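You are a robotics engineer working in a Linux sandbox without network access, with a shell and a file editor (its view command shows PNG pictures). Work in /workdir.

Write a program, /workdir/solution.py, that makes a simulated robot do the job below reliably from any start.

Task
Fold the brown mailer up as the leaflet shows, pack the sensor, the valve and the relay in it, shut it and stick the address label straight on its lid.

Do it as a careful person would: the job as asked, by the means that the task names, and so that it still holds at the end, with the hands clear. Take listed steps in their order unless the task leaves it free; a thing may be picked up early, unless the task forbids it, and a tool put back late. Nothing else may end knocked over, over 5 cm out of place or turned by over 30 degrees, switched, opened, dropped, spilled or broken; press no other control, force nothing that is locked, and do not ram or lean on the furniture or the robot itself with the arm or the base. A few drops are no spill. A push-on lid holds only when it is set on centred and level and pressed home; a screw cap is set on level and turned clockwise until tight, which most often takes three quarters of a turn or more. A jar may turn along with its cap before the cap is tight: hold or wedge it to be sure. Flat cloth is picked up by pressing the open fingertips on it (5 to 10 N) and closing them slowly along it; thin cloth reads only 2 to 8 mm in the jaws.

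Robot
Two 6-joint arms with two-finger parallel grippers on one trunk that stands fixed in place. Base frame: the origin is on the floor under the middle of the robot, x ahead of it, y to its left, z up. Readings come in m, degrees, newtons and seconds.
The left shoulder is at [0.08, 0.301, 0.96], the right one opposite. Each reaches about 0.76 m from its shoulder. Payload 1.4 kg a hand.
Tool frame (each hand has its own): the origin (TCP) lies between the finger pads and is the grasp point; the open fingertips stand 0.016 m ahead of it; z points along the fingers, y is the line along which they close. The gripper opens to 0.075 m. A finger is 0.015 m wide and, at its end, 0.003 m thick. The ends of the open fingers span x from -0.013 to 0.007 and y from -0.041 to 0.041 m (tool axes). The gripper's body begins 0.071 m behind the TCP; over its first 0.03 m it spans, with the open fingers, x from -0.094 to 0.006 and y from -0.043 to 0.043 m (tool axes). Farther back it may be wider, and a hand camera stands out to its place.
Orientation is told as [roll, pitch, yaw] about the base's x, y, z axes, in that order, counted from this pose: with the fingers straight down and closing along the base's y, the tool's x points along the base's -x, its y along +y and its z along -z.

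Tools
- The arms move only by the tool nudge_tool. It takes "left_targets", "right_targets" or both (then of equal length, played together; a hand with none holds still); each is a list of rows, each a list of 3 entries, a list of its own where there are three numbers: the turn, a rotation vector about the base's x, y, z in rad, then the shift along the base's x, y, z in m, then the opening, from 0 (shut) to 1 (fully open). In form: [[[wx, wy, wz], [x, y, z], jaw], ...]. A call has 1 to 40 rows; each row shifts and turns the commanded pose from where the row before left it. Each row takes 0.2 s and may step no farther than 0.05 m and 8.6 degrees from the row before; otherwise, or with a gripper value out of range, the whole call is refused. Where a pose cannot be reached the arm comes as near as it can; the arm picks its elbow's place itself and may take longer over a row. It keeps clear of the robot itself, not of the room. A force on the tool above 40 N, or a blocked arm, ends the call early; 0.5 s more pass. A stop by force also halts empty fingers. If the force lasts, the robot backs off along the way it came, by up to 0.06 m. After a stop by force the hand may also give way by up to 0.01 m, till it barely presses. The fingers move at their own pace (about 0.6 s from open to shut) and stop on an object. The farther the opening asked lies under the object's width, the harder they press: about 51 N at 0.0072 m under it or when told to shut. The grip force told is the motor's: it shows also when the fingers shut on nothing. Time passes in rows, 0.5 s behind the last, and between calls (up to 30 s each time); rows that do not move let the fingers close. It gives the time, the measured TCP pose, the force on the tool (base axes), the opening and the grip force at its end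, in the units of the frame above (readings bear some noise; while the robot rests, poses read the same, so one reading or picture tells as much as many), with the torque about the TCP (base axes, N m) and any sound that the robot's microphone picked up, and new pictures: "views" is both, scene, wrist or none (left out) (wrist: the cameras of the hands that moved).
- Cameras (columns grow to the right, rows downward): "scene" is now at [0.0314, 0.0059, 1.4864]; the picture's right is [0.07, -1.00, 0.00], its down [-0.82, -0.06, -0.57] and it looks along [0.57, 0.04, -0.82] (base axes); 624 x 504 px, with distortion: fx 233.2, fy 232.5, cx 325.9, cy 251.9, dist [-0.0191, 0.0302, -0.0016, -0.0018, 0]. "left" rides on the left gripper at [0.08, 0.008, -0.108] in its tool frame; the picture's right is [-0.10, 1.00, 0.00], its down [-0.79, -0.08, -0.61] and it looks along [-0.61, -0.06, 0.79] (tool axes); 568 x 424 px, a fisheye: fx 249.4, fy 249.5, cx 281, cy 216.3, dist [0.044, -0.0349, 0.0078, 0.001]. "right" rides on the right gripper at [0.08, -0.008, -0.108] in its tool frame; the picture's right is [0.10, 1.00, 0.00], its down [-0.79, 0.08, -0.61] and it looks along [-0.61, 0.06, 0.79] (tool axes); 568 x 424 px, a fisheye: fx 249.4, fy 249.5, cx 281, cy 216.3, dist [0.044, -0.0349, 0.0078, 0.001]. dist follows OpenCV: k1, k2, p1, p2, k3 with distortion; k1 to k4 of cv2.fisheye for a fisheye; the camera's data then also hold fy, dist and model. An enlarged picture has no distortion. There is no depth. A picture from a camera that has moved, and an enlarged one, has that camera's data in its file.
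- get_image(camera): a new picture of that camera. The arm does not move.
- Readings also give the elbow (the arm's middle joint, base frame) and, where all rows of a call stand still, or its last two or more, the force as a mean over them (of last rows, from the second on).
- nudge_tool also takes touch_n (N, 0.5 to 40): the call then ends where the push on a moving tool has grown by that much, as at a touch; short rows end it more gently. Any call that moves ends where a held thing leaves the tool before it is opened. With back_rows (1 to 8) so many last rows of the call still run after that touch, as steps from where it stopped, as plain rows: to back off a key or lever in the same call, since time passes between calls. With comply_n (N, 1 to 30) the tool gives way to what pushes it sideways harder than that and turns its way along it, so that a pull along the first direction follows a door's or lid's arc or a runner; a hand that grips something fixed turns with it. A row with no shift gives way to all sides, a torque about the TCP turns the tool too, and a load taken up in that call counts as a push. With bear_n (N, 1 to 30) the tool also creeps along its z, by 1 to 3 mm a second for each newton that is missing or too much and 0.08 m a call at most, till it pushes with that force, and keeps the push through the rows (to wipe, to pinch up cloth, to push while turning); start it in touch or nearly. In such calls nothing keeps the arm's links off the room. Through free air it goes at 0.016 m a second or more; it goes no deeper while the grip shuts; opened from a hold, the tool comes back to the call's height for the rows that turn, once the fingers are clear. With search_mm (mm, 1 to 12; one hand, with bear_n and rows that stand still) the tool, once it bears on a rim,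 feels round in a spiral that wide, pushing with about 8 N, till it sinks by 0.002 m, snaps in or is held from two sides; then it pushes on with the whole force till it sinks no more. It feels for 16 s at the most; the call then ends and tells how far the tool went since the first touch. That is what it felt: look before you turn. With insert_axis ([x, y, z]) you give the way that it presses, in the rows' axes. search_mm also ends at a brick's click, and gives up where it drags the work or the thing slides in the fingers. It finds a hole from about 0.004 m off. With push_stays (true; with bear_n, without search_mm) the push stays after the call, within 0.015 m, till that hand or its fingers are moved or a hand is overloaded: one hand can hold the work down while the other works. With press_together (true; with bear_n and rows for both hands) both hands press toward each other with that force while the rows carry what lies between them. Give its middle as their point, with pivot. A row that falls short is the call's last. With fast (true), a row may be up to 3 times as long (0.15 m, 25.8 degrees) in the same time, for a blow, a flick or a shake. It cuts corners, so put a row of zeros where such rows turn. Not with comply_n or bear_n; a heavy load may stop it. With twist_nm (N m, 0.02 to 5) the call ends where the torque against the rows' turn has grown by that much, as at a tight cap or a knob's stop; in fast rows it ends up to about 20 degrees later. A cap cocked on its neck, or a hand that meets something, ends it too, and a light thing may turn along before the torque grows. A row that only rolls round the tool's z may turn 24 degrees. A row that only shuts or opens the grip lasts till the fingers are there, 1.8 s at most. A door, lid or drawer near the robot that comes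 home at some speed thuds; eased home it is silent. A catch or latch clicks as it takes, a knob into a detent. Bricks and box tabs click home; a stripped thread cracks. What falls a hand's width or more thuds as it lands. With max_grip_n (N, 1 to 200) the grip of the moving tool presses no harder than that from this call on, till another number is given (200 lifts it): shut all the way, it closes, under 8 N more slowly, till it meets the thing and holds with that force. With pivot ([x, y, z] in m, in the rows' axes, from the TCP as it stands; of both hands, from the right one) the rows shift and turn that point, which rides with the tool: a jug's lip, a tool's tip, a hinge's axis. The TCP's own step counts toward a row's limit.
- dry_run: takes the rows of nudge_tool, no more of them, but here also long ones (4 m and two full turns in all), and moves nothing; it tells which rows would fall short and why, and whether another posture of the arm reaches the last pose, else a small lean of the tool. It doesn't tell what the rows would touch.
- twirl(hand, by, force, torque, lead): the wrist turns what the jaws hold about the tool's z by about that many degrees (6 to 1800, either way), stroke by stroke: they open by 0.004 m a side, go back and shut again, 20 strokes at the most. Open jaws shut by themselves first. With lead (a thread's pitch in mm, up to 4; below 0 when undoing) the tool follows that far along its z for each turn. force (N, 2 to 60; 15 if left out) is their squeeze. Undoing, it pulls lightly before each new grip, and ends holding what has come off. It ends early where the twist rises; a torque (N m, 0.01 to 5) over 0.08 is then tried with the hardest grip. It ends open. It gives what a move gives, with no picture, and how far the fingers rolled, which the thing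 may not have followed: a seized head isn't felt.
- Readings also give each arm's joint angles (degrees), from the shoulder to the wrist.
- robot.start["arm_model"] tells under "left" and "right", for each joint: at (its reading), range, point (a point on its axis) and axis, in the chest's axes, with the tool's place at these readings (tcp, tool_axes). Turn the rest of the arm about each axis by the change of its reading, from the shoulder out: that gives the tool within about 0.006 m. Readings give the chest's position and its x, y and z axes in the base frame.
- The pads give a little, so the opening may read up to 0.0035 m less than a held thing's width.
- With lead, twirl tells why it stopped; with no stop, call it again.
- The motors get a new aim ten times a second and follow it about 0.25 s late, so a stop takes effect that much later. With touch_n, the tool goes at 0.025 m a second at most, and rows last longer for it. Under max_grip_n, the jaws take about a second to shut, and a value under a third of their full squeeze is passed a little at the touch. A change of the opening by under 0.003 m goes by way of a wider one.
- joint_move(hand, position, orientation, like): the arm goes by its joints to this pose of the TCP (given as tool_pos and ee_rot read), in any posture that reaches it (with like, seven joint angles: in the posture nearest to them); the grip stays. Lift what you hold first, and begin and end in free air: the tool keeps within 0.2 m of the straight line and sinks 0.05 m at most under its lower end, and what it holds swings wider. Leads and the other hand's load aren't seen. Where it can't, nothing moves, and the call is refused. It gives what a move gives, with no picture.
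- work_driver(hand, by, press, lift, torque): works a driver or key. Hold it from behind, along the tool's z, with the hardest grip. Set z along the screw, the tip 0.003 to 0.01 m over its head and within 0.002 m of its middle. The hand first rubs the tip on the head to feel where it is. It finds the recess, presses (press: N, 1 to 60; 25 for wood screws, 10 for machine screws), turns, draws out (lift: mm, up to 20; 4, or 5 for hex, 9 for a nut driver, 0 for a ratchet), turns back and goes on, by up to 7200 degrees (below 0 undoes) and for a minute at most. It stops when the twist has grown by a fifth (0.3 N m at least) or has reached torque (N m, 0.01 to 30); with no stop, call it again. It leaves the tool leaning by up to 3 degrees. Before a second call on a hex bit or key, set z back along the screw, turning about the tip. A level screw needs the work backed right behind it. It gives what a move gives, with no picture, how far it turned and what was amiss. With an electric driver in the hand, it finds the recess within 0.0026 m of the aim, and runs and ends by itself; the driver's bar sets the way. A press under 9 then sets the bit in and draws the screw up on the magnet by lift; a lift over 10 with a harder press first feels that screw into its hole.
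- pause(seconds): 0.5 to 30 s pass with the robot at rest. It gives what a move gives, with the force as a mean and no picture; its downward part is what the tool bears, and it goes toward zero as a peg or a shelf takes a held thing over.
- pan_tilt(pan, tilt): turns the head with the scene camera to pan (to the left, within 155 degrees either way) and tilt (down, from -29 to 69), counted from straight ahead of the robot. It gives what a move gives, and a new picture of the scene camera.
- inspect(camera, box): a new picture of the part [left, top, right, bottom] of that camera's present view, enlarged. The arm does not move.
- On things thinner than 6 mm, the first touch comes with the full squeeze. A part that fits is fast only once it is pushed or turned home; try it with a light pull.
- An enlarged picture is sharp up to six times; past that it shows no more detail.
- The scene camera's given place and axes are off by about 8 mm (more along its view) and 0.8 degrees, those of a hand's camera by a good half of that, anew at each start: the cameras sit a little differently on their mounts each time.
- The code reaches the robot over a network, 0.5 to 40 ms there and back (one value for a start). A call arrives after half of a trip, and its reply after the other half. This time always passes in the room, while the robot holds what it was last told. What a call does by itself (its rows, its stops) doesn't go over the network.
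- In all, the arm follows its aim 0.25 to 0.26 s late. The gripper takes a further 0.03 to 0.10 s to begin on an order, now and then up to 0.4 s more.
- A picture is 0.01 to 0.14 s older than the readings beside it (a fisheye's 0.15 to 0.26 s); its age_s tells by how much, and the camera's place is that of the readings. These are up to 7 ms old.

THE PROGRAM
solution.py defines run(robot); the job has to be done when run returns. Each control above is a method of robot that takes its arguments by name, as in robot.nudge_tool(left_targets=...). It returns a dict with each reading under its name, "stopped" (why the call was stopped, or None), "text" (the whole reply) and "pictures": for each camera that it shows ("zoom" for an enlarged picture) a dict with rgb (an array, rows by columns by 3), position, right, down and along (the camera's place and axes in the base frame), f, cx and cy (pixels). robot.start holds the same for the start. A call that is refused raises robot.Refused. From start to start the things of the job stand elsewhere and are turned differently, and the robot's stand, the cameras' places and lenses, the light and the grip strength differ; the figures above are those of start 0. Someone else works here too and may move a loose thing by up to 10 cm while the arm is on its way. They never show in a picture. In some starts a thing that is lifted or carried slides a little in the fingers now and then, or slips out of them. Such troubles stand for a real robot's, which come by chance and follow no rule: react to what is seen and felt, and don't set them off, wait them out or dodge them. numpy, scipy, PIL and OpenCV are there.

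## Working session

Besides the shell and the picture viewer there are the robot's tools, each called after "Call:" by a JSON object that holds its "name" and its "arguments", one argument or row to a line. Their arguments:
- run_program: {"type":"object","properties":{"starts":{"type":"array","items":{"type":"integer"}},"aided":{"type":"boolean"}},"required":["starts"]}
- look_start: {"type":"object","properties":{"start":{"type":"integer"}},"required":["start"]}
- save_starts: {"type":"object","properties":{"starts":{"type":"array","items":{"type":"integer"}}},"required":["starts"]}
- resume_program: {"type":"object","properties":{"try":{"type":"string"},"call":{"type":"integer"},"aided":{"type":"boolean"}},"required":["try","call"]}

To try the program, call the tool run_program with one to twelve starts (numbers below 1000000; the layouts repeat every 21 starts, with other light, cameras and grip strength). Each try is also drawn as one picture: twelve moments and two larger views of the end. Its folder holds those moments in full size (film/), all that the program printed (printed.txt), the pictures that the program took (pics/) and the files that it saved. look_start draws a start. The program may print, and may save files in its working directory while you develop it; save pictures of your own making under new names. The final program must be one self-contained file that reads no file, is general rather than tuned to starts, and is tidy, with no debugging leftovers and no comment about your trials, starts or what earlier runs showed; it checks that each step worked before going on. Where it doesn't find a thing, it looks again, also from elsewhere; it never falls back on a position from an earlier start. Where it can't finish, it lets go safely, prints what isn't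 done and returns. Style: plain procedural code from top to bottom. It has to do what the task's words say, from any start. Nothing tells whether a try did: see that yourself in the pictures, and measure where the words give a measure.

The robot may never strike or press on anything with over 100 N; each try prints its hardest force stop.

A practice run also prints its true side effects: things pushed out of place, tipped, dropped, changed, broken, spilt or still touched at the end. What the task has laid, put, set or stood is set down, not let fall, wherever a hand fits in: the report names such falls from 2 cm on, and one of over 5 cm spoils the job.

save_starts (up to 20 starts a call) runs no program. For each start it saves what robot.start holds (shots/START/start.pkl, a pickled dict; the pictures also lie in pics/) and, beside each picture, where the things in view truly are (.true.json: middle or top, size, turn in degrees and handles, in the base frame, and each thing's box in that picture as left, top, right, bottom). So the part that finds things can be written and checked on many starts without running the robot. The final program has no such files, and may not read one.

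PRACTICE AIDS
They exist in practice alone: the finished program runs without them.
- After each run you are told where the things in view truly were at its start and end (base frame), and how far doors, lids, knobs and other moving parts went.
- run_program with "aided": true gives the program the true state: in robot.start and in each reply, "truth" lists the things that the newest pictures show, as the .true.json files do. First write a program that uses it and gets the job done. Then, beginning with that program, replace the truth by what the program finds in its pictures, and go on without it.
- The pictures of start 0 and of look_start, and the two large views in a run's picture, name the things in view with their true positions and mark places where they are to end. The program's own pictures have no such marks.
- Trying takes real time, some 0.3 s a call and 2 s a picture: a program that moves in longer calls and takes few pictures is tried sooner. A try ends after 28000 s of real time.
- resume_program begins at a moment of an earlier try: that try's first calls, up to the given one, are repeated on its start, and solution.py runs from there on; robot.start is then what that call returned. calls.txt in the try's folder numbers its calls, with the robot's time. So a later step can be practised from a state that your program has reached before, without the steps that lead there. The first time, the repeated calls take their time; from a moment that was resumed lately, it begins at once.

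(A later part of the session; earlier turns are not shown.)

View /workdir/runs/002_start0/pics/001_zoom.png

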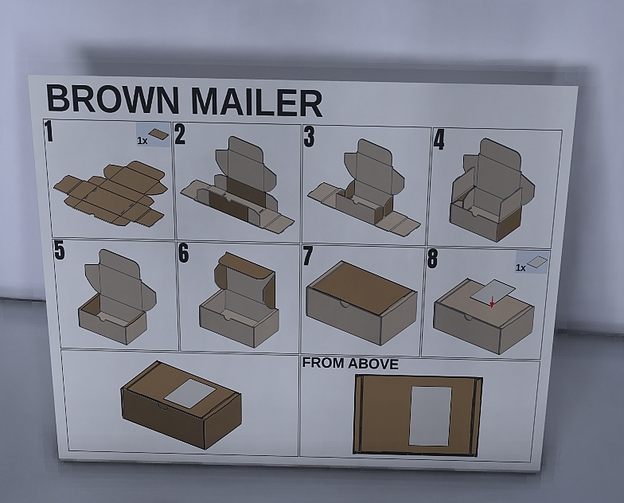

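View /workdir/runs/002_start0/pics/006_zoom.png

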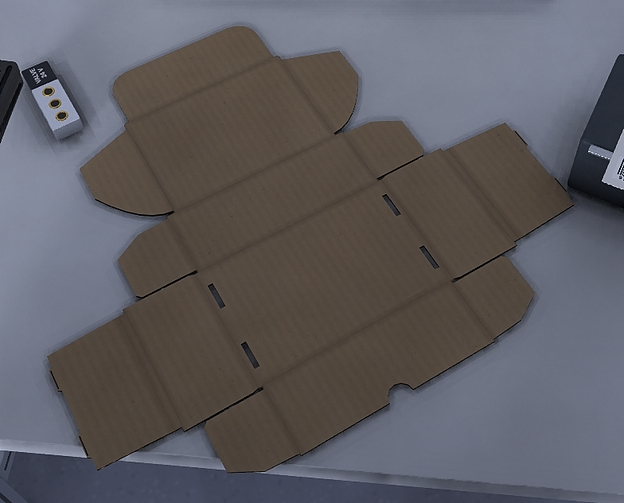

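View /workdir/runs/002_start0/pics/007_zoom.png

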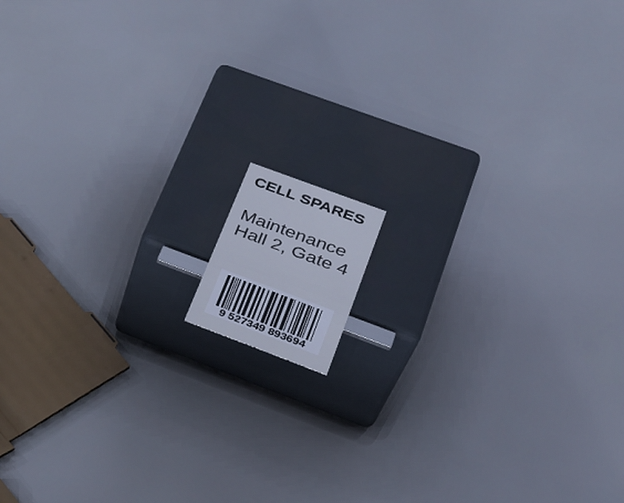

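View /workdir/runs/002_start0/film.png

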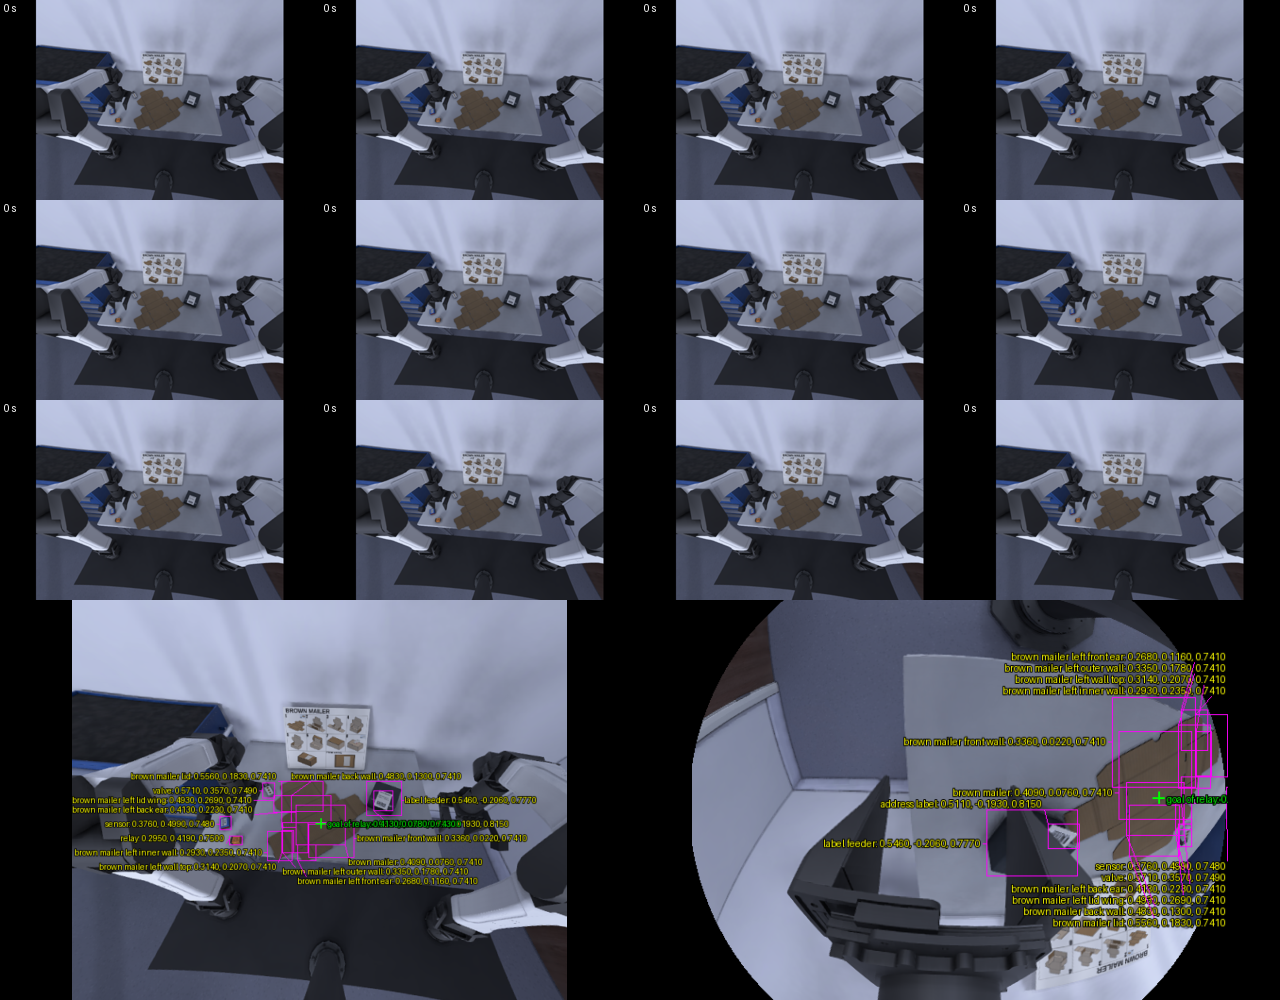

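```bash
cd /workdir && mkdir -p scratch && python3 - <<'EOF'
from PIL import Image
ims=[Image.open(f'runs/002_start0/pics/00{i}_zoom.png') for i in (2,3,4,5)]
W,H=ims[0].size
o=Image.new('RGB',(2*W,2*H))
for i,im in enumerate(ims): o.paste(im,((i%2)*W,(i//2)*H))
o.save('scratch/leaf.png')
import json
for s in range(20):
    t={}
    for c in ('scene','left','right'):
        for x in json.load(open(f'shots/{s}/pics/000_{c}.true.json'))['things']: t[x['name']]=x
    print(s)
    for n in t:
        x=t[n]
        if 'size' in x: print('   ',n,x.get('centre',x.get('top')),x['size'],x['yaw'])
    print('   ',[n.replace('brown mailer ','') for n in t if 'size' not in t[n]])
o=Image.new('RGB',(5*400,4*300))
for s in range(20):
    im=Image.open(f'shots/{s}/pics/000_scene.png').crop((170,110,490,350)).resize((400,300),Image.LANCZOS)
    o.paste(im,((s%5)*400,(s//5)*300))
o.save('scratch/all.png')
EOF
```

```text
0
    brown mailer [0.409, 0.076, 0.741] [0.186, 0.118, 0.003] -54.0
    sensor [0.376, 0.499, 0.748] [0.064, 0.042, 0.017] 24.0
    brown mailer inside [0.413, 0.078, 0.743] [0.142, 0.091] -54.0
    valve [0.571, 0.357, 0.749] [0.084, 0.027, 0.018] 37.0
    relay [0.295, 0.419, 0.75] [0.042, 0.028, 0.021] 100.0
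    address label [0.511, -0.193, 0.815] [0.06, 0.09, 0.0] -111.0
    label feeder [0.546, -0.206, 0.777] [0.12, 0.118, 0.075] -111.0
    ['left inner wall', 'left wall top', 'left back ear', 'left outer wall', 'left lid wing', 'left front ear', 'back wall', 'lid', 'front wall']
1
    brown mailer [0.411, 0.009, 0.741] [0.186, 0.118, 0.003] -79.0
    sensor [0.532, 0.277, 0.748] [0.064, 0.042, 0.017] 169.0
    brown mailer inside [0.415, 0.01, 0.743] [0.142, 0.091] -79.0
    valve [0.412, 0.402, 0.749] [0.084, 0.027, 0.018] -170.0
    relay [0.496, 0.401, 0.75] [0.042, 0.028, 0.021] -95.0
    address label [0.513, -0.358, 0.815] [0.06, 0.09, 0.0] -112.0
    label feeder [0.548, -0.372, 0.777] [0.12, 0.118, 0.075] -112.0
    ['left inner wall', 'left wall top', 'left outer wall', 'left front ear', 'left back ear', 'left lid wing', 'front wall', 'right inner wall', 'back wall']
2
    brown mailer [0.354, 0.08, 0.741] [0.186, 0.118, 0.003] -106.0
    sensor [0.54, 0.234, 0.748] [0.064, 0.042, 0.017] 23.0
    brown mailer inside [0.358, 0.079, 0.743] [0.142, 0.091] -106.0
    valve [0.318, 0.438, 0.749] [0.084, 0.027, 0.018] -50.0
    relay [0.483, 0.371, 0.75] [0.042, 0.028, 0.021] -16.0
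    address label [0.435, -0.265, 0.815] [0.06, 0.09, 0.0] -116.0
    ['right front ear', 'right outer wall', 'left front ear', 'right wall top', 'right inner wall', 'front wall', 'left wall top', 'left inner wall', 'left outer wall', 'right back ear']
3
    brown mailer [0.54, -0.035, 0.742] [0.186, 0.118, 0.003] 41.0
    sensor [0.515, 0.316, 0.748] [0.064, 0.042, 0.017] 94.0
    brown mailer inside [0.537, -0.032, 0.743] [0.142, 0.091] 41.0
    valve [0.604, 0.206, 0.749] [0.084, 0.027, 0.018] 36.0
    relay [0.438, 0.277, 0.75] [0.042, 0.028, 0.021] 106.0
    address label [0.356, -0.446, 0.815] [0.06, 0.09, 0.0] -78.0
    ['left inner wall', 'left back ear', 'left wall top', 'left outer wall', 'left lid wing', 'left front ear', 'back wall', 'lid', 'tuck flap', 'front wall']
4
    brown mailer [0.434, -0.101, 0.741] [0.186, 0.118, 0.003] -83.0
    sensor [0.366, 0.317, 0.748] [0.064, 0.042, 0.017] -36.0
    brown mailer inside [0.437, -0.1, 0.743] [0.142, 0.091] -83.0
    valve [0.311, 0.195, 0.749] [0.084, 0.027, 0.018] -79.0
    relay [0.608, 0.121, 0.75] [0.042, 0.028, 0.021] 1.0
    address label [0.576, -0.438, 0.815] [0.06, 0.09, 0.0] -63.0
    ['front wall', 'right front ear', 'left front ear', 'right outer wall', 'right wall top', 'right inner wall', 'left outer wall', 'back wall', 'left wall top', 'right back ear']
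5
    brown mailer [0.375, -0.156, 0.741] [0.186, 0.118, 0.003] -58.0
    sensor [0.358, 0.171, 0.748] [0.064, 0.042, 0.017] 119.0
    brown mailer inside [0.378, -0.154, 0.743] [0.142, 0.091] -58.0
    valve [0.507, 0.277, 0.749] [0.084, 0.027, 0.018] -22.0
    relay [0.504, 0.167, 0.75] [0.042, 0.028, 0.021] 134.0
    address label [0.546, -0.409, 0.815] [0.06, 0.09, 0.0] -54.0
    ['front wall', 'right front ear', 'right outer wall', 'left front ear', 'back wall', 'left outer wall', 'right wall top', 'right back ear', 'left wall top', 'right inner wall']
6
    brown mailer [0.448, -0.119, 0.741] [0.186, 0.118, 0.003] 51.0
    sensor [0.36, 0.202, 0.748] [0.064, 0.042, 0.017] 98.0
    brown mailer inside [0.445, -0.116, 0.743] [0.142, 0.091] 51.0
    valve [0.519, 0.158, 0.749] [0.084, 0.027, 0.018] 111.0
    relay [0.578, 0.236, 0.75] [0.042, 0.028, 0.021] -174.0
    address label [0.571, -0.378, 0.815] [0.06, 0.09, 0.0] -83.0
    label feeder [0.608, -0.373, 0.777] [0.12, 0.118, 0.075] -83.0
    ['left inner wall', 'left wall top', 'left front ear', 'left outer wall', 'left back ear', 'front wall']
7
    brown mailer [0.338, -0.001, 0.741] [0.186, 0.118, 0.003] -98.0
    sensor [0.521, 0.182, 0.748] [0.064, 0.042, 0.017] -88.0
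    brown mailer inside [0.342, -0.001, 0.743] [0.142, 0.091] -98.0
    valve [0.513, 0.368, 0.749] [0.084, 0.027, 0.018] 58.0
    relay [0.464, 0.457, 0.75] [0.042, 0.028, 0.021] -83.0
    address label [0.506, -0.354, 0.815] [0.06, 0.09, 0.0] -60.0
    ['front wall', 'right front ear', 'right outer wall', 'left inner wall', 'right wall top', 'left wall top', 'left front ear', 'back wall', 'right inner wall', 'left outer wall']
8
    brown mailer [0.453, -0.067, 0.741] [0.186, 0.118, 0.003] -68.0
    sensor [0.482, 0.248, 0.748] [0.064, 0.042, 0.017] 136.0
    brown mailer inside [0.457, -0.065, 0.743] [0.142, 0.091] -68.0
    valve [0.578, 0.277, 0.749] [0.084, 0.027, 0.018] -152.0
    relay [0.592, 0.194, 0.75] [0.042, 0.028, 0.021] 34.0
    address label [0.413, -0.461, 0.815] [0.06, 0.09, 0.0] -59.0
    ['front wall', 'left front ear', 'right front ear', 'left outer wall', 'right outer wall', 'left wall top', 'right wall top', 'left inner wall', 'back wall', 'right inner wall']
9
    brown mailer [0.371, -0.023, 0.741] [0.186, 0.118, 0.003] -95.0
    sensor [0.407, 0.294, 0.748] [0.064, 0.042, 0.017] -88.0
    brown mailer inside [0.375, -0.024, 0.743] [0.142, 0.091] -95.0
    valve [0.479, 0.212, 0.749] [0.084, 0.027, 0.018] -100.0
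    relay [0.33, 0.267, 0.75] [0.042, 0.028, 0.021] 9.0
    address label [0.569, -0.414, 0.815] [0.06, 0.09, 0.0] -105.0
    ['right front ear', 'right outer wall', 'left inner wall', 'right wall top', 'front wall', 'left wall top', 'right inner wall', 'right back ear', 'left outer wall', 'back wall']
10
    brown mailer [0.495, 0.05, 0.741] [0.186, 0.118, 0.003] 144.0
    sensor [0.477, 0.463, 0.748] [0.064, 0.042, 0.017] -39.0
    brown mailer inside [0.493, 0.046, 0.743] [0.142, 0.091] 144.0
    valve [0.413, 0.331, 0.749] [0.084, 0.027, 0.018] 20.0
    relay [0.593, 0.321, 0.75] [0.042, 0.028, 0.021] 124.0
    address label [0.558, -0.38, 0.815] [0.06, 0.09, 0.0] -82.0
    ['right lid wing', 'right back ear', 'lid', 'tuck flap', 'back wall', 'right outer wall', 'right wall top', 'right inner wall', 'left lid wing', 'left back ear']
11
    brown mailer [0.368, -0.007, 0.741] [0.186, 0.118, 0.003] -88.0
    sensor [0.412, 0.376, 0.748] [0.064, 0.042, 0.017] -161.0
    brown mailer inside [0.372, -0.007, 0.743] [0.142, 0.091] -88.0
    valve [0.42, 0.253, 0.749] [0.084, 0.027, 0.018] 160.0
    relay [0.67, 0.129, 0.75] [0.042, 0.028, 0.021] -123.0
    address label [0.506, -0.389, 0.815] [0.06, 0.09, 0.0] -113.0
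    ['left inner wall', 'left wall top', 'left outer wall', 'left front ear', 'left back ear', 'right front ear', 'front wall', 'right outer wall', 'right wall top', 'left lid wing']
12
    brown mailer [0.434, -0.038, 0.741] [0.186, 0.118, 0.003] -122.0
    sensor [0.343, 0.166, 0.748] [0.064, 0.042, 0.017] 138.0
    brown mailer inside [0.438, -0.04, 0.743] [0.142, 0.091] -122.0
    valve [0.352, 0.286, 0.749] [0.084, 0.027, 0.018] 103.0
    relay [0.612, 0.298, 0.75] [0.042, 0.028, 0.021] 16.0
    address label [0.389, -0.476, 0.815] [0.06, 0.09, 0.0] -60.0
    ['left front ear', 'right front ear', 'front wall', 'right outer wall', 'right wall top', 'right inner wall', 'left wall top', 'left outer wall', 'left inner wall', 'right back ear']
13
    brown mailer [0.437, -0.119, 0.741] [0.186, 0.118, 0.003] -72.0
    sensor [0.412, 0.259, 0.748] [0.064, 0.042, 0.017] -90.0
    brown mailer inside [0.441, -0.118, 0.743] [0.142, 0.091] -72.0
    valve [0.555, 0.149, 0.749] [0.084, 0.027, 0.018] 92.0
    relay [0.506, 0.235, 0.75] [0.042, 0.028, 0.021] -4.0
    address label [0.588, -0.373, 0.815] [0.06, 0.09, 0.0] -112.0
    ['left front ear', 'front wall', 'left outer wall', 'left wall top', 'right front ear', 'left inner wall', 'right outer wall', 'left back ear', 'back wall', 'right wall top']
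14
    brown mailer [0.447, -0.108, 0.741] [0.186, 0.118, 0.003] 44.0
    sensor [0.609, 0.274, 0.748] [0.064, 0.042, 0.017] 51.0
    brown mailer inside [0.444, -0.105, 0.743] [0.142, 0.091] 44.0
    valve [0.401, 0.317, 0.749] [0.084, 0.027, 0.018] -56.0
    relay [0.31, 0.216, 0.75] [0.042, 0.028, 0.021] 101.0
    address label [0.462, -0.415, 0.815] [0.06, 0.09, 0.0] -70.0
    ['left back ear', 'left outer wall', 'left wall top', 'left inner wall', 'left lid wing', 'back wall', 'left front ear', 'lid', 'front wall', 'tuck flap']
15
    brown mailer [0.411, -0.156, 0.741] [0.186, 0.118, 0.003] -68.0
    sensor [0.393, 0.136, 0.748] [0.064, 0.042, 0.017] 171.0
    brown mailer inside [0.414, -0.154, 0.743] [0.142, 0.091] -68.0
    valve [0.575, 0.208, 0.749] [0.084, 0.027, 0.018] 137.0
    relay [0.764, 0.19, 0.75] [0.042, 0.028, 0.021] 121.0
    address label [0.589, -0.462, 0.815] [0.06, 0.09, 0.0] -63.0
    ['right front ear', 'front wall', 'right outer wall', 'right wall top', 'right inner wall', 'left front ear', 'right back ear', 'back wall', 'left outer wall', 'left wall top']
16
    brown mailer [0.309, 0.081, 0.741] [0.186, 0.118, 0.003] -77.0
    sensor [0.476, 0.338, 0.748] [0.064, 0.042, 0.017] -85.0
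    brown mailer inside [0.313, 0.082, 0.743] [0.142, 0.091] -77.0
    valve [0.293, 0.368, 0.749] [0.084, 0.027, 0.018] 66.0
    relay [0.398, 0.353, 0.75] [0.042, 0.028, 0.021] -64.0
    address label [0.533, -0.23, 0.815] [0.06, 0.09, 0.0] -115.0
    ['right front ear', 'front wall', 'right outer wall', 'right wall top', 'right inner wall', 'left inner wall', 'right back ear', 'back wall', 'left wall top', 'left front ear']
17
    brown mailer [0.429, -0.166, 0.741] [0.186, 0.118, 0.003] -92.0
    sensor [0.44, 0.187, 0.748] [0.064, 0.042, 0.017] -90.0
    brown mailer inside [0.433, -0.166, 0.743] [0.142, 0.091] -92.0
    valve [0.559, 0.115, 0.749] [0.084, 0.027, 0.018] 114.0
    relay [0.601, 0.203, 0.75] [0.042, 0.028, 0.021] 156.0
    address label [0.492, -0.49, 0.815] [0.06, 0.09, 0.0] -105.0
    ['front wall', 'right front ear', 'right outer wall', 'right wall top', 'left front ear', 'back wall', 'right inner wall', 'right back ear', 'left outer wall', 'left wall top']
18
    brown mailer [0.328, 0.038, 0.741] [0.186, 0.118, 0.003] -60.0
    sensor [0.407, 0.38, 0.748] [0.064, 0.042, 0.017] 40.0
    brown mailer inside [0.332, 0.04, 0.743] [0.142, 0.091] -60.0
    valve [0.319, 0.337, 0.749] [0.084, 0.027, 0.018] -57.0
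    relay [0.505, 0.307, 0.75] [0.042, 0.028, 0.021] -98.0
    address label [0.465, -0.396, 0.815] [0.06, 0.09, 0.0] -53.0
    ['front wall', 'left lid wing', 'right front ear', 'left back ear', 'left front ear', 'right outer wall', 'left inner wall', 'left wall top', 'right wall top', 'left outer wall']
19
    brown mailer [0.46, -0.156, 0.741] [0.186, 0.118, 0.003] -88.0
    sensor [0.573, 0.171, 0.748] [0.064, 0.042, 0.017] 71.0
    brown mailer inside [0.464, -0.156, 0.743] [0.142, 0.091] -88.0
    valve [0.648, 0.069, 0.749] [0.084, 0.027, 0.018] -2.0
    relay [0.541, 0.284, 0.75] [0.042, 0.028, 0.021] 4.0
    address label [0.656, -0.424, 0.815] [0.06, 0.09, 0.0] -116.0
    ['right front ear', 'front wall', 'right outer wall', 'right wall top', 'left inner wall', 'left front ear', 'right inner wall', 'left wall top', 'left outer wall', 'right back ear']
```

View /workdir/scratch/leaf.png

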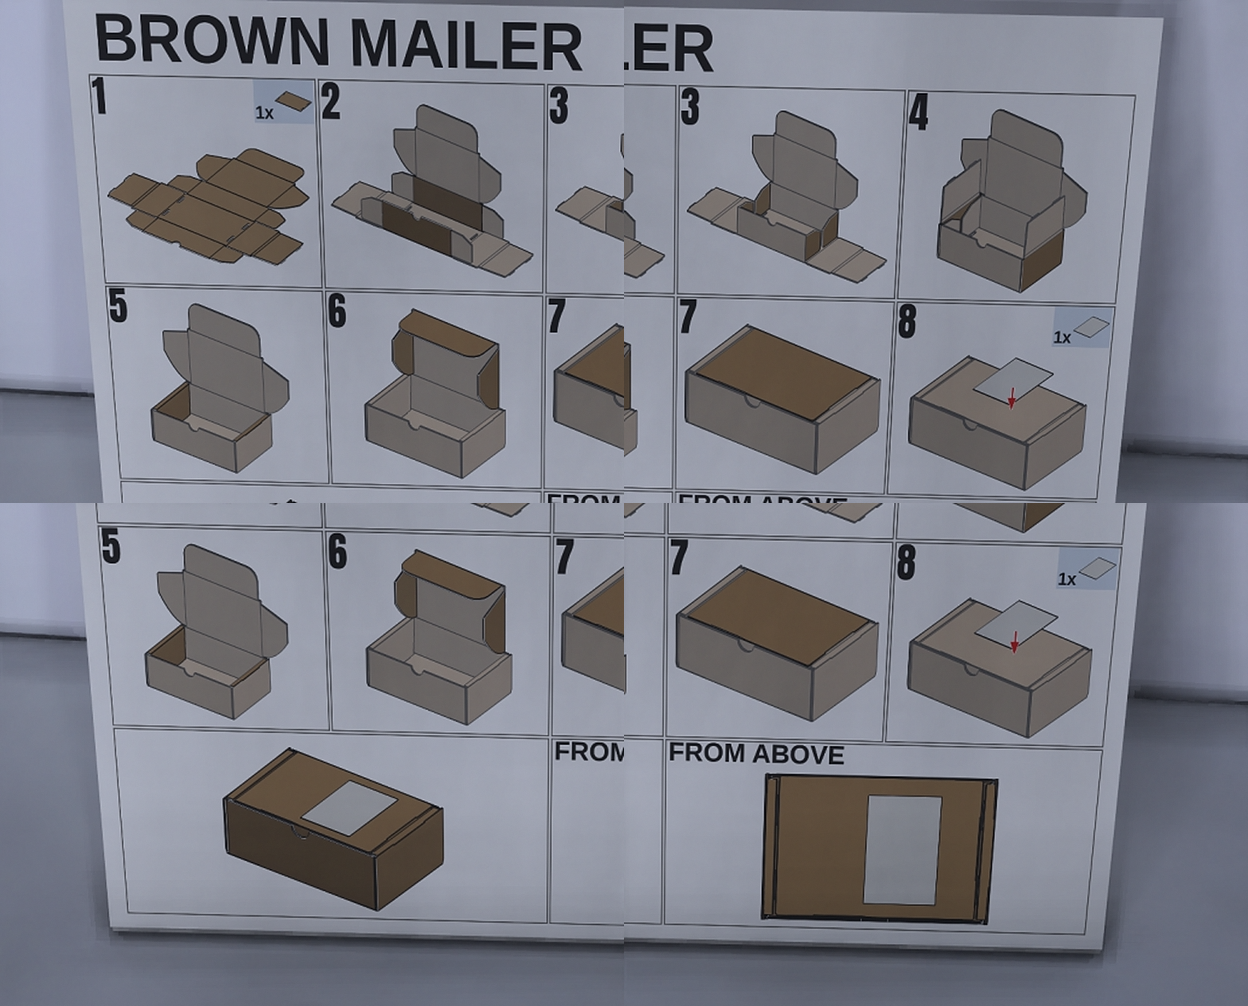

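View /workdir/scratch/all.png

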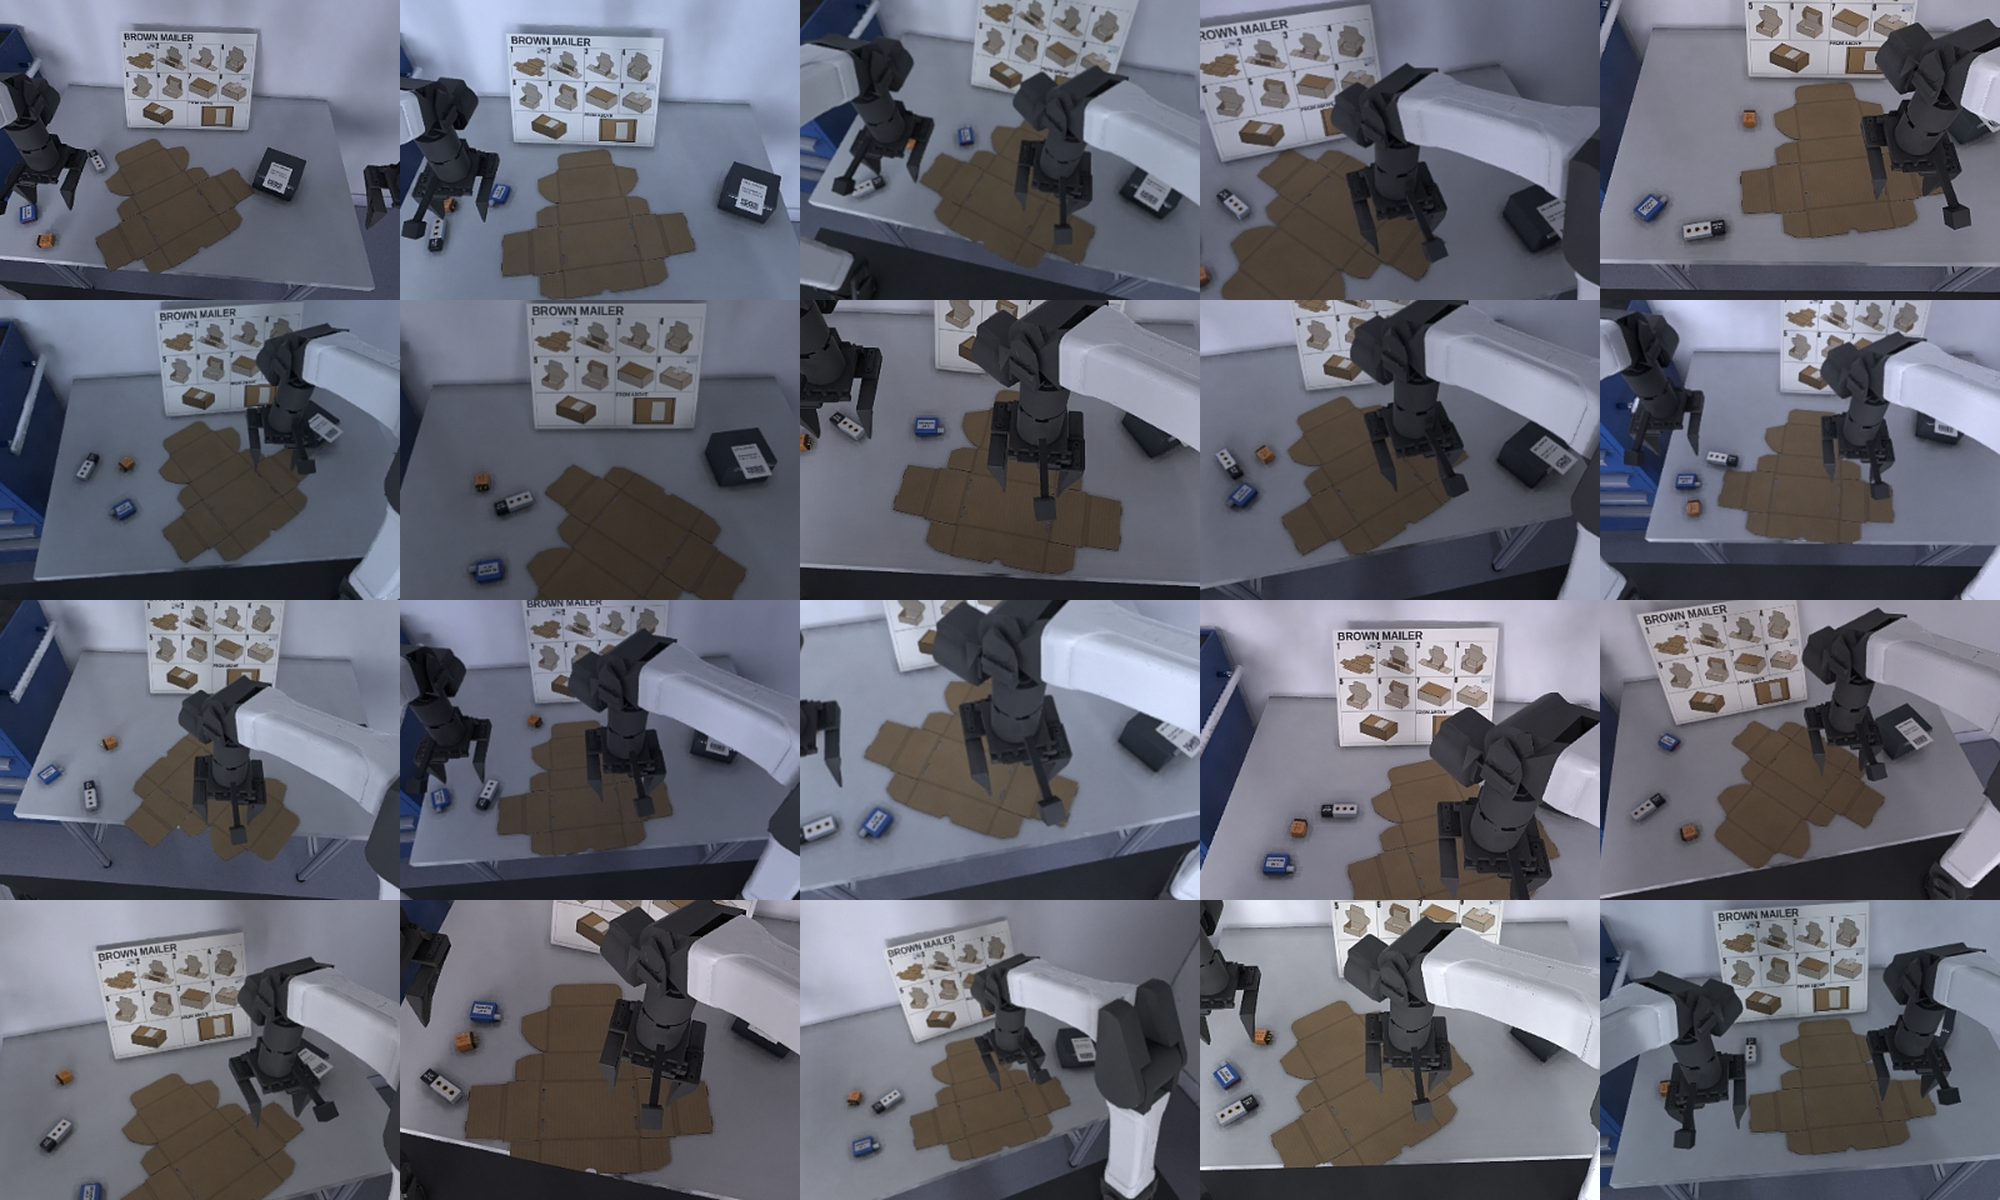

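```bash
cd /workdir && which gcc g++ cc clang tcc; python3 --version; python3 -c "
import pkgutil; print([m.name for m in pkgutil.iter_modules() if 'site-packages' in str(m.module_finder) or 'dist-packages' in str(m.module_finder)])"
cat > solution.py <<'EOF'
import numpy as np, json, time
from PIL import Image
from scipy.spatial.transform import Rotation as Rot
R0=np.diag([-1.,1,-1])
def pose(r,h):
    return np.array(r[h+'_tool_pos']), Rot.from_euler('xyz',r[h+'_ee_rot'],degrees=True).as_matrix()@R0
def rows(p0,Ra,p1,Rb,jaw,n=None):
    w=Rot.from_matrix(Rb@Ra.T).as_rotvec(); d=np.array(p1)-p0
    n=n or int(max(np.linalg.norm(d)/0.03,np.linalg.norm(w)/0.12))+1
    return [[list(w/n),list(d/n),jaw]]*n
def run(robot):
    r = robot.start
    p,R=pose(r,'left')
    t=time.time()
    print(robot.dry_run(left_targets=[[[0,0,0],[0.05,-0.2,-0.1],1]]))
    print(robot.dry_run(left_targets=[[[0,0,0],[0.9,-0.2,-0.1],1]])['text'])
    print(robot.dry_run(left_targets=[[[0,0,0],[0,0,0],1]])['text'])
    r=robot.nudge_tool(left_targets=[[[0,0,0],[0,0,0],1]]); print(r['text']); print(r.keys())
    for i in range(3):
        r=robot.nudge_tool(left_targets=[[[0,0,0],[0,0,0],1]]); print(r['left_tool_pos'],r['left_ee_rot'])
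    r=robot.nudge_tool(left_targets=rows(p,R,[0.35,0.05,1.0],R0,1),views='both'); print(r['text'])
    print(time.time()-t)
    for i in range(3):
        r=robot.nudge_tool(left_targets=[[[0,0,0],[0,0,0],1]]); print(r['left_tool_pos'],r['left_ee_rot'])
    for i in range(8):
        r=robot.nudge_tool(left_targets=[[[0,0,0],[0,0,-0.002],1]]); print(r['left_tool_pos'],r['left_ee_rot'],r['left_contact_force'])
    for i in range(8):
        r=robot.nudge_tool(left_targets=[[[0,0,0],[0,0,0.002],1]]); print(r['left_tool_pos'],r['left_ee_rot'],r['left_contact_force'])
    for i in range(8):
        r=robot.nudge_tool(left_targets=[[[0,0,0],[0,0.002,0],1]]); print(r['left_tool_pos'],r['left_ee_rot'],r['left_contact_force'])
    for i in range(8):
        r=robot.nudge_tool(left_targets=[[[0,0,0],[0,-0.002,0],1]]); print(r['left_tool_pos'],r['left_ee_rot'],r['left_contact_force'])
    for i in range(8):
        r=robot.nudge_tool(left_targets=[[[0,0,0],[0.002,0,0],1]]); print(r['left_tool_pos'],r['left_ee_rot'],r['left_contact_force'])
    for i in range(8):
        r=robot.nudge_tool(left_targets=[[[0,0,0],[-0.002,0,0],1]]); print(r['left_tool_pos'],r['left_ee_rot'],r['left_contact_force'])
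    print(time.time()-t)
    r=robot.get_image(camera='scene')
    print(r['text'])
EOF
```

```text
Python 3.13.15
['OpenGL', 'PIL', 'absl', 'etils', 'fsspec', 'glfw', 'importlib_resources', 'mujoco', 'numpy', 'scipy', 'typing_extensions', 'zipp']
which: no gcc in (/usr/local/sbin:/usr/local/bin:/usr/sbin:/usr/bin:/sbin:/bin)
which: no g++ in (/usr/local/sbin:/usr/local/bin:/usr/sbin:/usr/bin:/sbin:/bin)
which: no cc in (/usr/local/sbin:/usr/local/bin:/usr/sbin:/usr/bin:/sbin:/bin)
which: no clang in (/usr/local/sbin:/usr/local/bin:/usr/sbin:/usr/bin:/sbin:/bin)
which: no tcc in (/usr/local/sbin:/usr/local/bin:/usr/sbin:/usr/bin:/sbin:/bin)
```

Call:
{"name": "run_program", "arguments": {
  "starts": [1]
}}

```text
start 1: the program ran to its end; ended at 42 s after 60 calls; force stops 0; side effects: none; picture: runs/003_start1/film.png
truly, at the start (base frame, m): brown mailer middle [0.411, 0.009, 0.741], turned -79.0 degrees; sensor middle [0.532, 0.277, 0.748], turned 169.0 degrees; brown mailer inside top [0.415, 0.01, 0.743], turned -79.0 degrees; valve middle [0.412, 0.402, 0.749], turned -170.0 degrees; relay middle [0.496, 0.401, 0.75], turned -95.0 degrees; address label middle [0.513, -0.358, 0.815], turned -112.0 degrees; brown mailer left inner wall middle [0.375, 0.203, 0.741], turned to 0.0 degrees (shut 90.0, open 0.0); brown mailer left wall top middle [0.381, 0.168, 0.741], turned to 0.0 degrees (shut 90.0, open 0.0); brown mailer left outer wall middle [0.388, 0.133, 0.741], turned to -0.0 degrees (shut 90.0, open 0.0); brown mailer left front ear middle [0.301, 0.107, 0.741], turned to -0.0 degrees (shut 90.0, open 0.0); brown mailer left back ear middle [0.478, 0.14, 0.741], turned to 0.0 degrees (shut 90.0, open 0.0); label feeder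 middle [0.548, -0.372, 0.777], turned -112.0 degrees; brown mailer left lid wing middle [0.57, 0.147, 0.741], turned to 0.0 degrees (shut 90.0, open 0.0); brown mailer front wall middle [0.321, -0.008, 0.741], turned to 0.0 degrees (shut 90.0, open 0.0); brown mailer right inner wall middle [0.447, -0.185, 0.741], turned to 0.0 degrees (shut 90.0, open 0.0); brown mailer back wall middle [0.501, 0.026, 0.741], turned to -0.0 degrees (shut 90.0, open 0.0)
truly, at the end (base frame, m): brown mailer middle [0.411, 0.009, 0.741], turned -79.0 degrees; sensor middle [0.532, 0.277, 0.748], turned 169.0 degrees; brown mailer inside top [0.415, 0.01, 0.743], turned -79.0 degrees; valve middle [0.412, 0.402, 0.749], turned -170.0 degrees; relay middle [0.496, 0.401, 0.75], turned -95.0 degrees; address label middle [0.513, -0.358, 0.815], turned -112.0 degrees; brown mailer left front ear middle [0.301, 0.107, 0.741], turned to -0.0 degrees (shut 90.0, open 0.0); brown mailer front wall middle [0.321, -0.008, 0.741], turned to 0.0 degrees (shut 90.0, open 0.0); brown mailer left outer wall middle [0.388, 0.133, 0.741], turned to -0.0 degrees (shut 90.0, open 0.0); brown mailer left wall top middle [0.381, 0.168, 0.741], turned to 0.0 degrees (shut 90.0, open 0.0); brown mailer left inner wall middle [0.375, 0.203, 0.741], turned to 0.0 degrees (shut 90.0, open 0.0); brown mailer left back ear middle [0.478, 0.14, 0.741], turned to 0.0 degrees (shut 90.0, open 0.0); brown mailer back wall middle [0.501, 0.026, 0.741], turned to -0.0 degrees (shut 90.0, open 0.0); brown mailer right front ear middle [0.343, -0.122, 0.741], turned to -0.0 degrees (shut 90.0, open 0.0); brown mailer right outer wall middle [0.434, -0.115, 0.741], turned to -0.0 degrees (shut 90.0, open 0.0); label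 feeder middle [0.548, -0.372, 0.777], turned -112.0 degrees
truly, parts that move: brown mailer left inner wall turns from 90 (shut) to 0 (open) degrees: 0 at the start, 0 to 0 on the way, 0 at the end; brown mailer left wall top turns from 90 (shut) to 0 (open) degrees: 0 at the start, 0 to 0 on the way, 0 at the end; brown mailer left outer wall turns from 90 (shut) to 0 (open) degrees: -0 at the start, -0 to -0 on the way, -0 at the end; brown mailer left front ear turns from 90 (shut) to 0 (open) degrees: -0 at the start, -0 to -0 on the way, -0 at the end; brown mailer left back ear turns from 90 (shut) to 0 (open) degrees: 0 at the start, 0 to 0 on the way, 0 at the end; brown mailer left lid wing turns from 90 (shut) to 0 (open) degrees: 0 at the start, 0 to 0 on the way, 0 at the end; brown mailer front wall turns from 90 (shut) to 0 (open) degrees: 0 at the start, 0 to 0 on the way, 0 at the end; brown mailer right inner wall turns from 90 (shut) to 0 (open) degrees: 0 at the start, 0 to 0 on the way, 0 at the end
 [2.0, -0.9, 1.1]
[0.349, 0.0685, 0.9828] [-0.5, 0.0, -0.2] [1.7, -1.4, 1.8]
[0.3495, 0.0682, 0.9827] [-0.6, -0.1, -0.2] [0.0, 0.7, 1.1]
[0.3495, 0.0682, 0.9828] [-0.5, -0.1, -0.2] [0.8, 0.5, 0.1]
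[0.3489, 0.0686, 0.983] [-0.4, 0.1, -0.2] [-0.7, 0.7, -1.3]
[0.3479, 0.0691, 0.9846] [-0.3, 0.2, -0.2] [-2.7, 1.7, -1.0]
[0.3485, 0.0688, 0.9875] [-0.5, 0.0, -0.2] [-3.3, 1.6, -1.3]
[0.3486, 0.0688, 0.9902] [-0.5, -0.1, -0.2] [-2.9, 1.1, -1.9]
[0.3476, 0.0692, 0.9915] [-0.4, 0.1, -0.2] [-1.4, 1.9, -2.0]
[0.3483, 0.0689, 0.9952] [-0.6, -0.2, -0.2] [-1.9, 2.1, -2.5]
[0.348, 0.0694, 0.9957] [-0.5, -0.1, -0.2] [-1.9, 0.8, 0.0]
[0.349, 0.0703, 0.9956] [-0.6, -0.1, 0.0] [-0.7, 0.3, 0.5]
[0.3493, 0.0707, 0.9956] [-0.6, -0.1, 0.0] [0.2, -1.6, 1.7]
[0.3492, 0.071, 0.9955] [-0.6, -0.1, 0.0] [1.5, -1.2, 0.9]
[0.3481, 0.0726, 0.9938] [-0.3, 0.3, 0.1] [2.3, -2.2, 1.5]
[0.3482, 0.0751, 0.9922] [0.0, 0.6, 0.1] [2.8, -2.8, 1.3]
[0.3474, 0.0777, 0.9897] [0.3, 1.1, 0.1] [3.2, -2.4, 1.7]
[0.348, 0.0791, 0.99] [0.2, 1.0, 0.1] [2.8, -2.3, 1.2]
[0.3479, 0.0798, 0.9902] [0.2, 1.0, 0.1] [1.0, -0.7, 0.8]
[0.3476, 0.0794, 0.9903] [0.2, 1.0, 0.1] [0.9, -0.3, -0.5]
[0.3473, 0.0787, 0.9903] [0.2, 1.0, 0.0] [-0.9, 0.3, 0.3]
[0.3474, 0.0776, 0.9912] [0.1, 0.8, -0.1] [-0.8, 2.4, -2.0]
[0.3481, 0.0768, 0.9924] [-0.1, 0.6, -0.1] [-2.2, 1.7, -2.7]
[0.3483, 0.0747, 0.9937] [-0.3, 0.3, -0.1] [-2.2, 2.2, -1.8]
[0.3487, 0.0729, 0.9957] [-0.5, -0.1, -0.1] [-2.4, 2.4, -2.2]
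[0.3477, 0.0709, 0.9959] [-0.5, -0.1, -0.1] [-3.2, 2.0, -2.7]
[0.3495, 0.0694, 0.9978] [-0.8, -0.5, -0.1] [-2.9, 2.6, -2.0]
[0.3501, 0.0689, 0.9968] [-0.7, -0.4, -0.1] [-3.5, 2.3, -2.3]
[0.3522, 0.0684, 0.9974] [-0.8, -0.5, 0.0] [-3.2, 1.8, -2.8]
[0.3535, 0.068, 0.9963] [-0.8, -0.5, 0.1] [-3.7, 2.3, -2.5]
[0.3556, 0.0671, 0.996] [-0.9, -0.6, 0.1] [-3.7, 2.2, -2.0]
[0.3566, 0.067, 0.9955] [-0.8, -0.5, 0.1] [-3.7, 1.8, -1.1]
[0.3567, 0.0669, 0.9955] [-0.8, -0.6, 0.1] [-2.5, 1.0, -1.9]
[0.3568, 0.0669, 0.9955] [-0.8, -0.6, 0.1] [-3.2, 1.7, -1.6]
[0.3568, 0.067, 0.9955] [-0.8, -0.6, 0.1] [-2.1, 1.0, -1.7]
[0.3568, 0.067, 0.9955] [-0.9, -0.6, 0.1] [-0.8, -0.3, 1.4]
[0.3563, 0.0673, 0.9951] [-0.8, -0.5, 0.1] [0.6, -1.6, 1.2]
[0.3543, 0.0678, 0.993] [-0.5, -0.1, 0.0] [2.5, -1.6, 1.7]
[0.3528, 0.0684, 0.9908] [-0.3, 0.3, 0.0] [2.9, -1.4, 1.2]
[0.3514, 0.0688, 0.9886] [-0.1, 0.6, -0.1] [2.7, -1.7, 0.7]
[0.3501, 0.0692, 0.9867] [0.1, 0.8, -0.1] [3.4, -3.1, 1.5]
[0.3486, 0.0702, 0.9872] [0.1, 0.8, 0.0] [3.1, -2.5, 1.4]
48.329519271850586
taken
```

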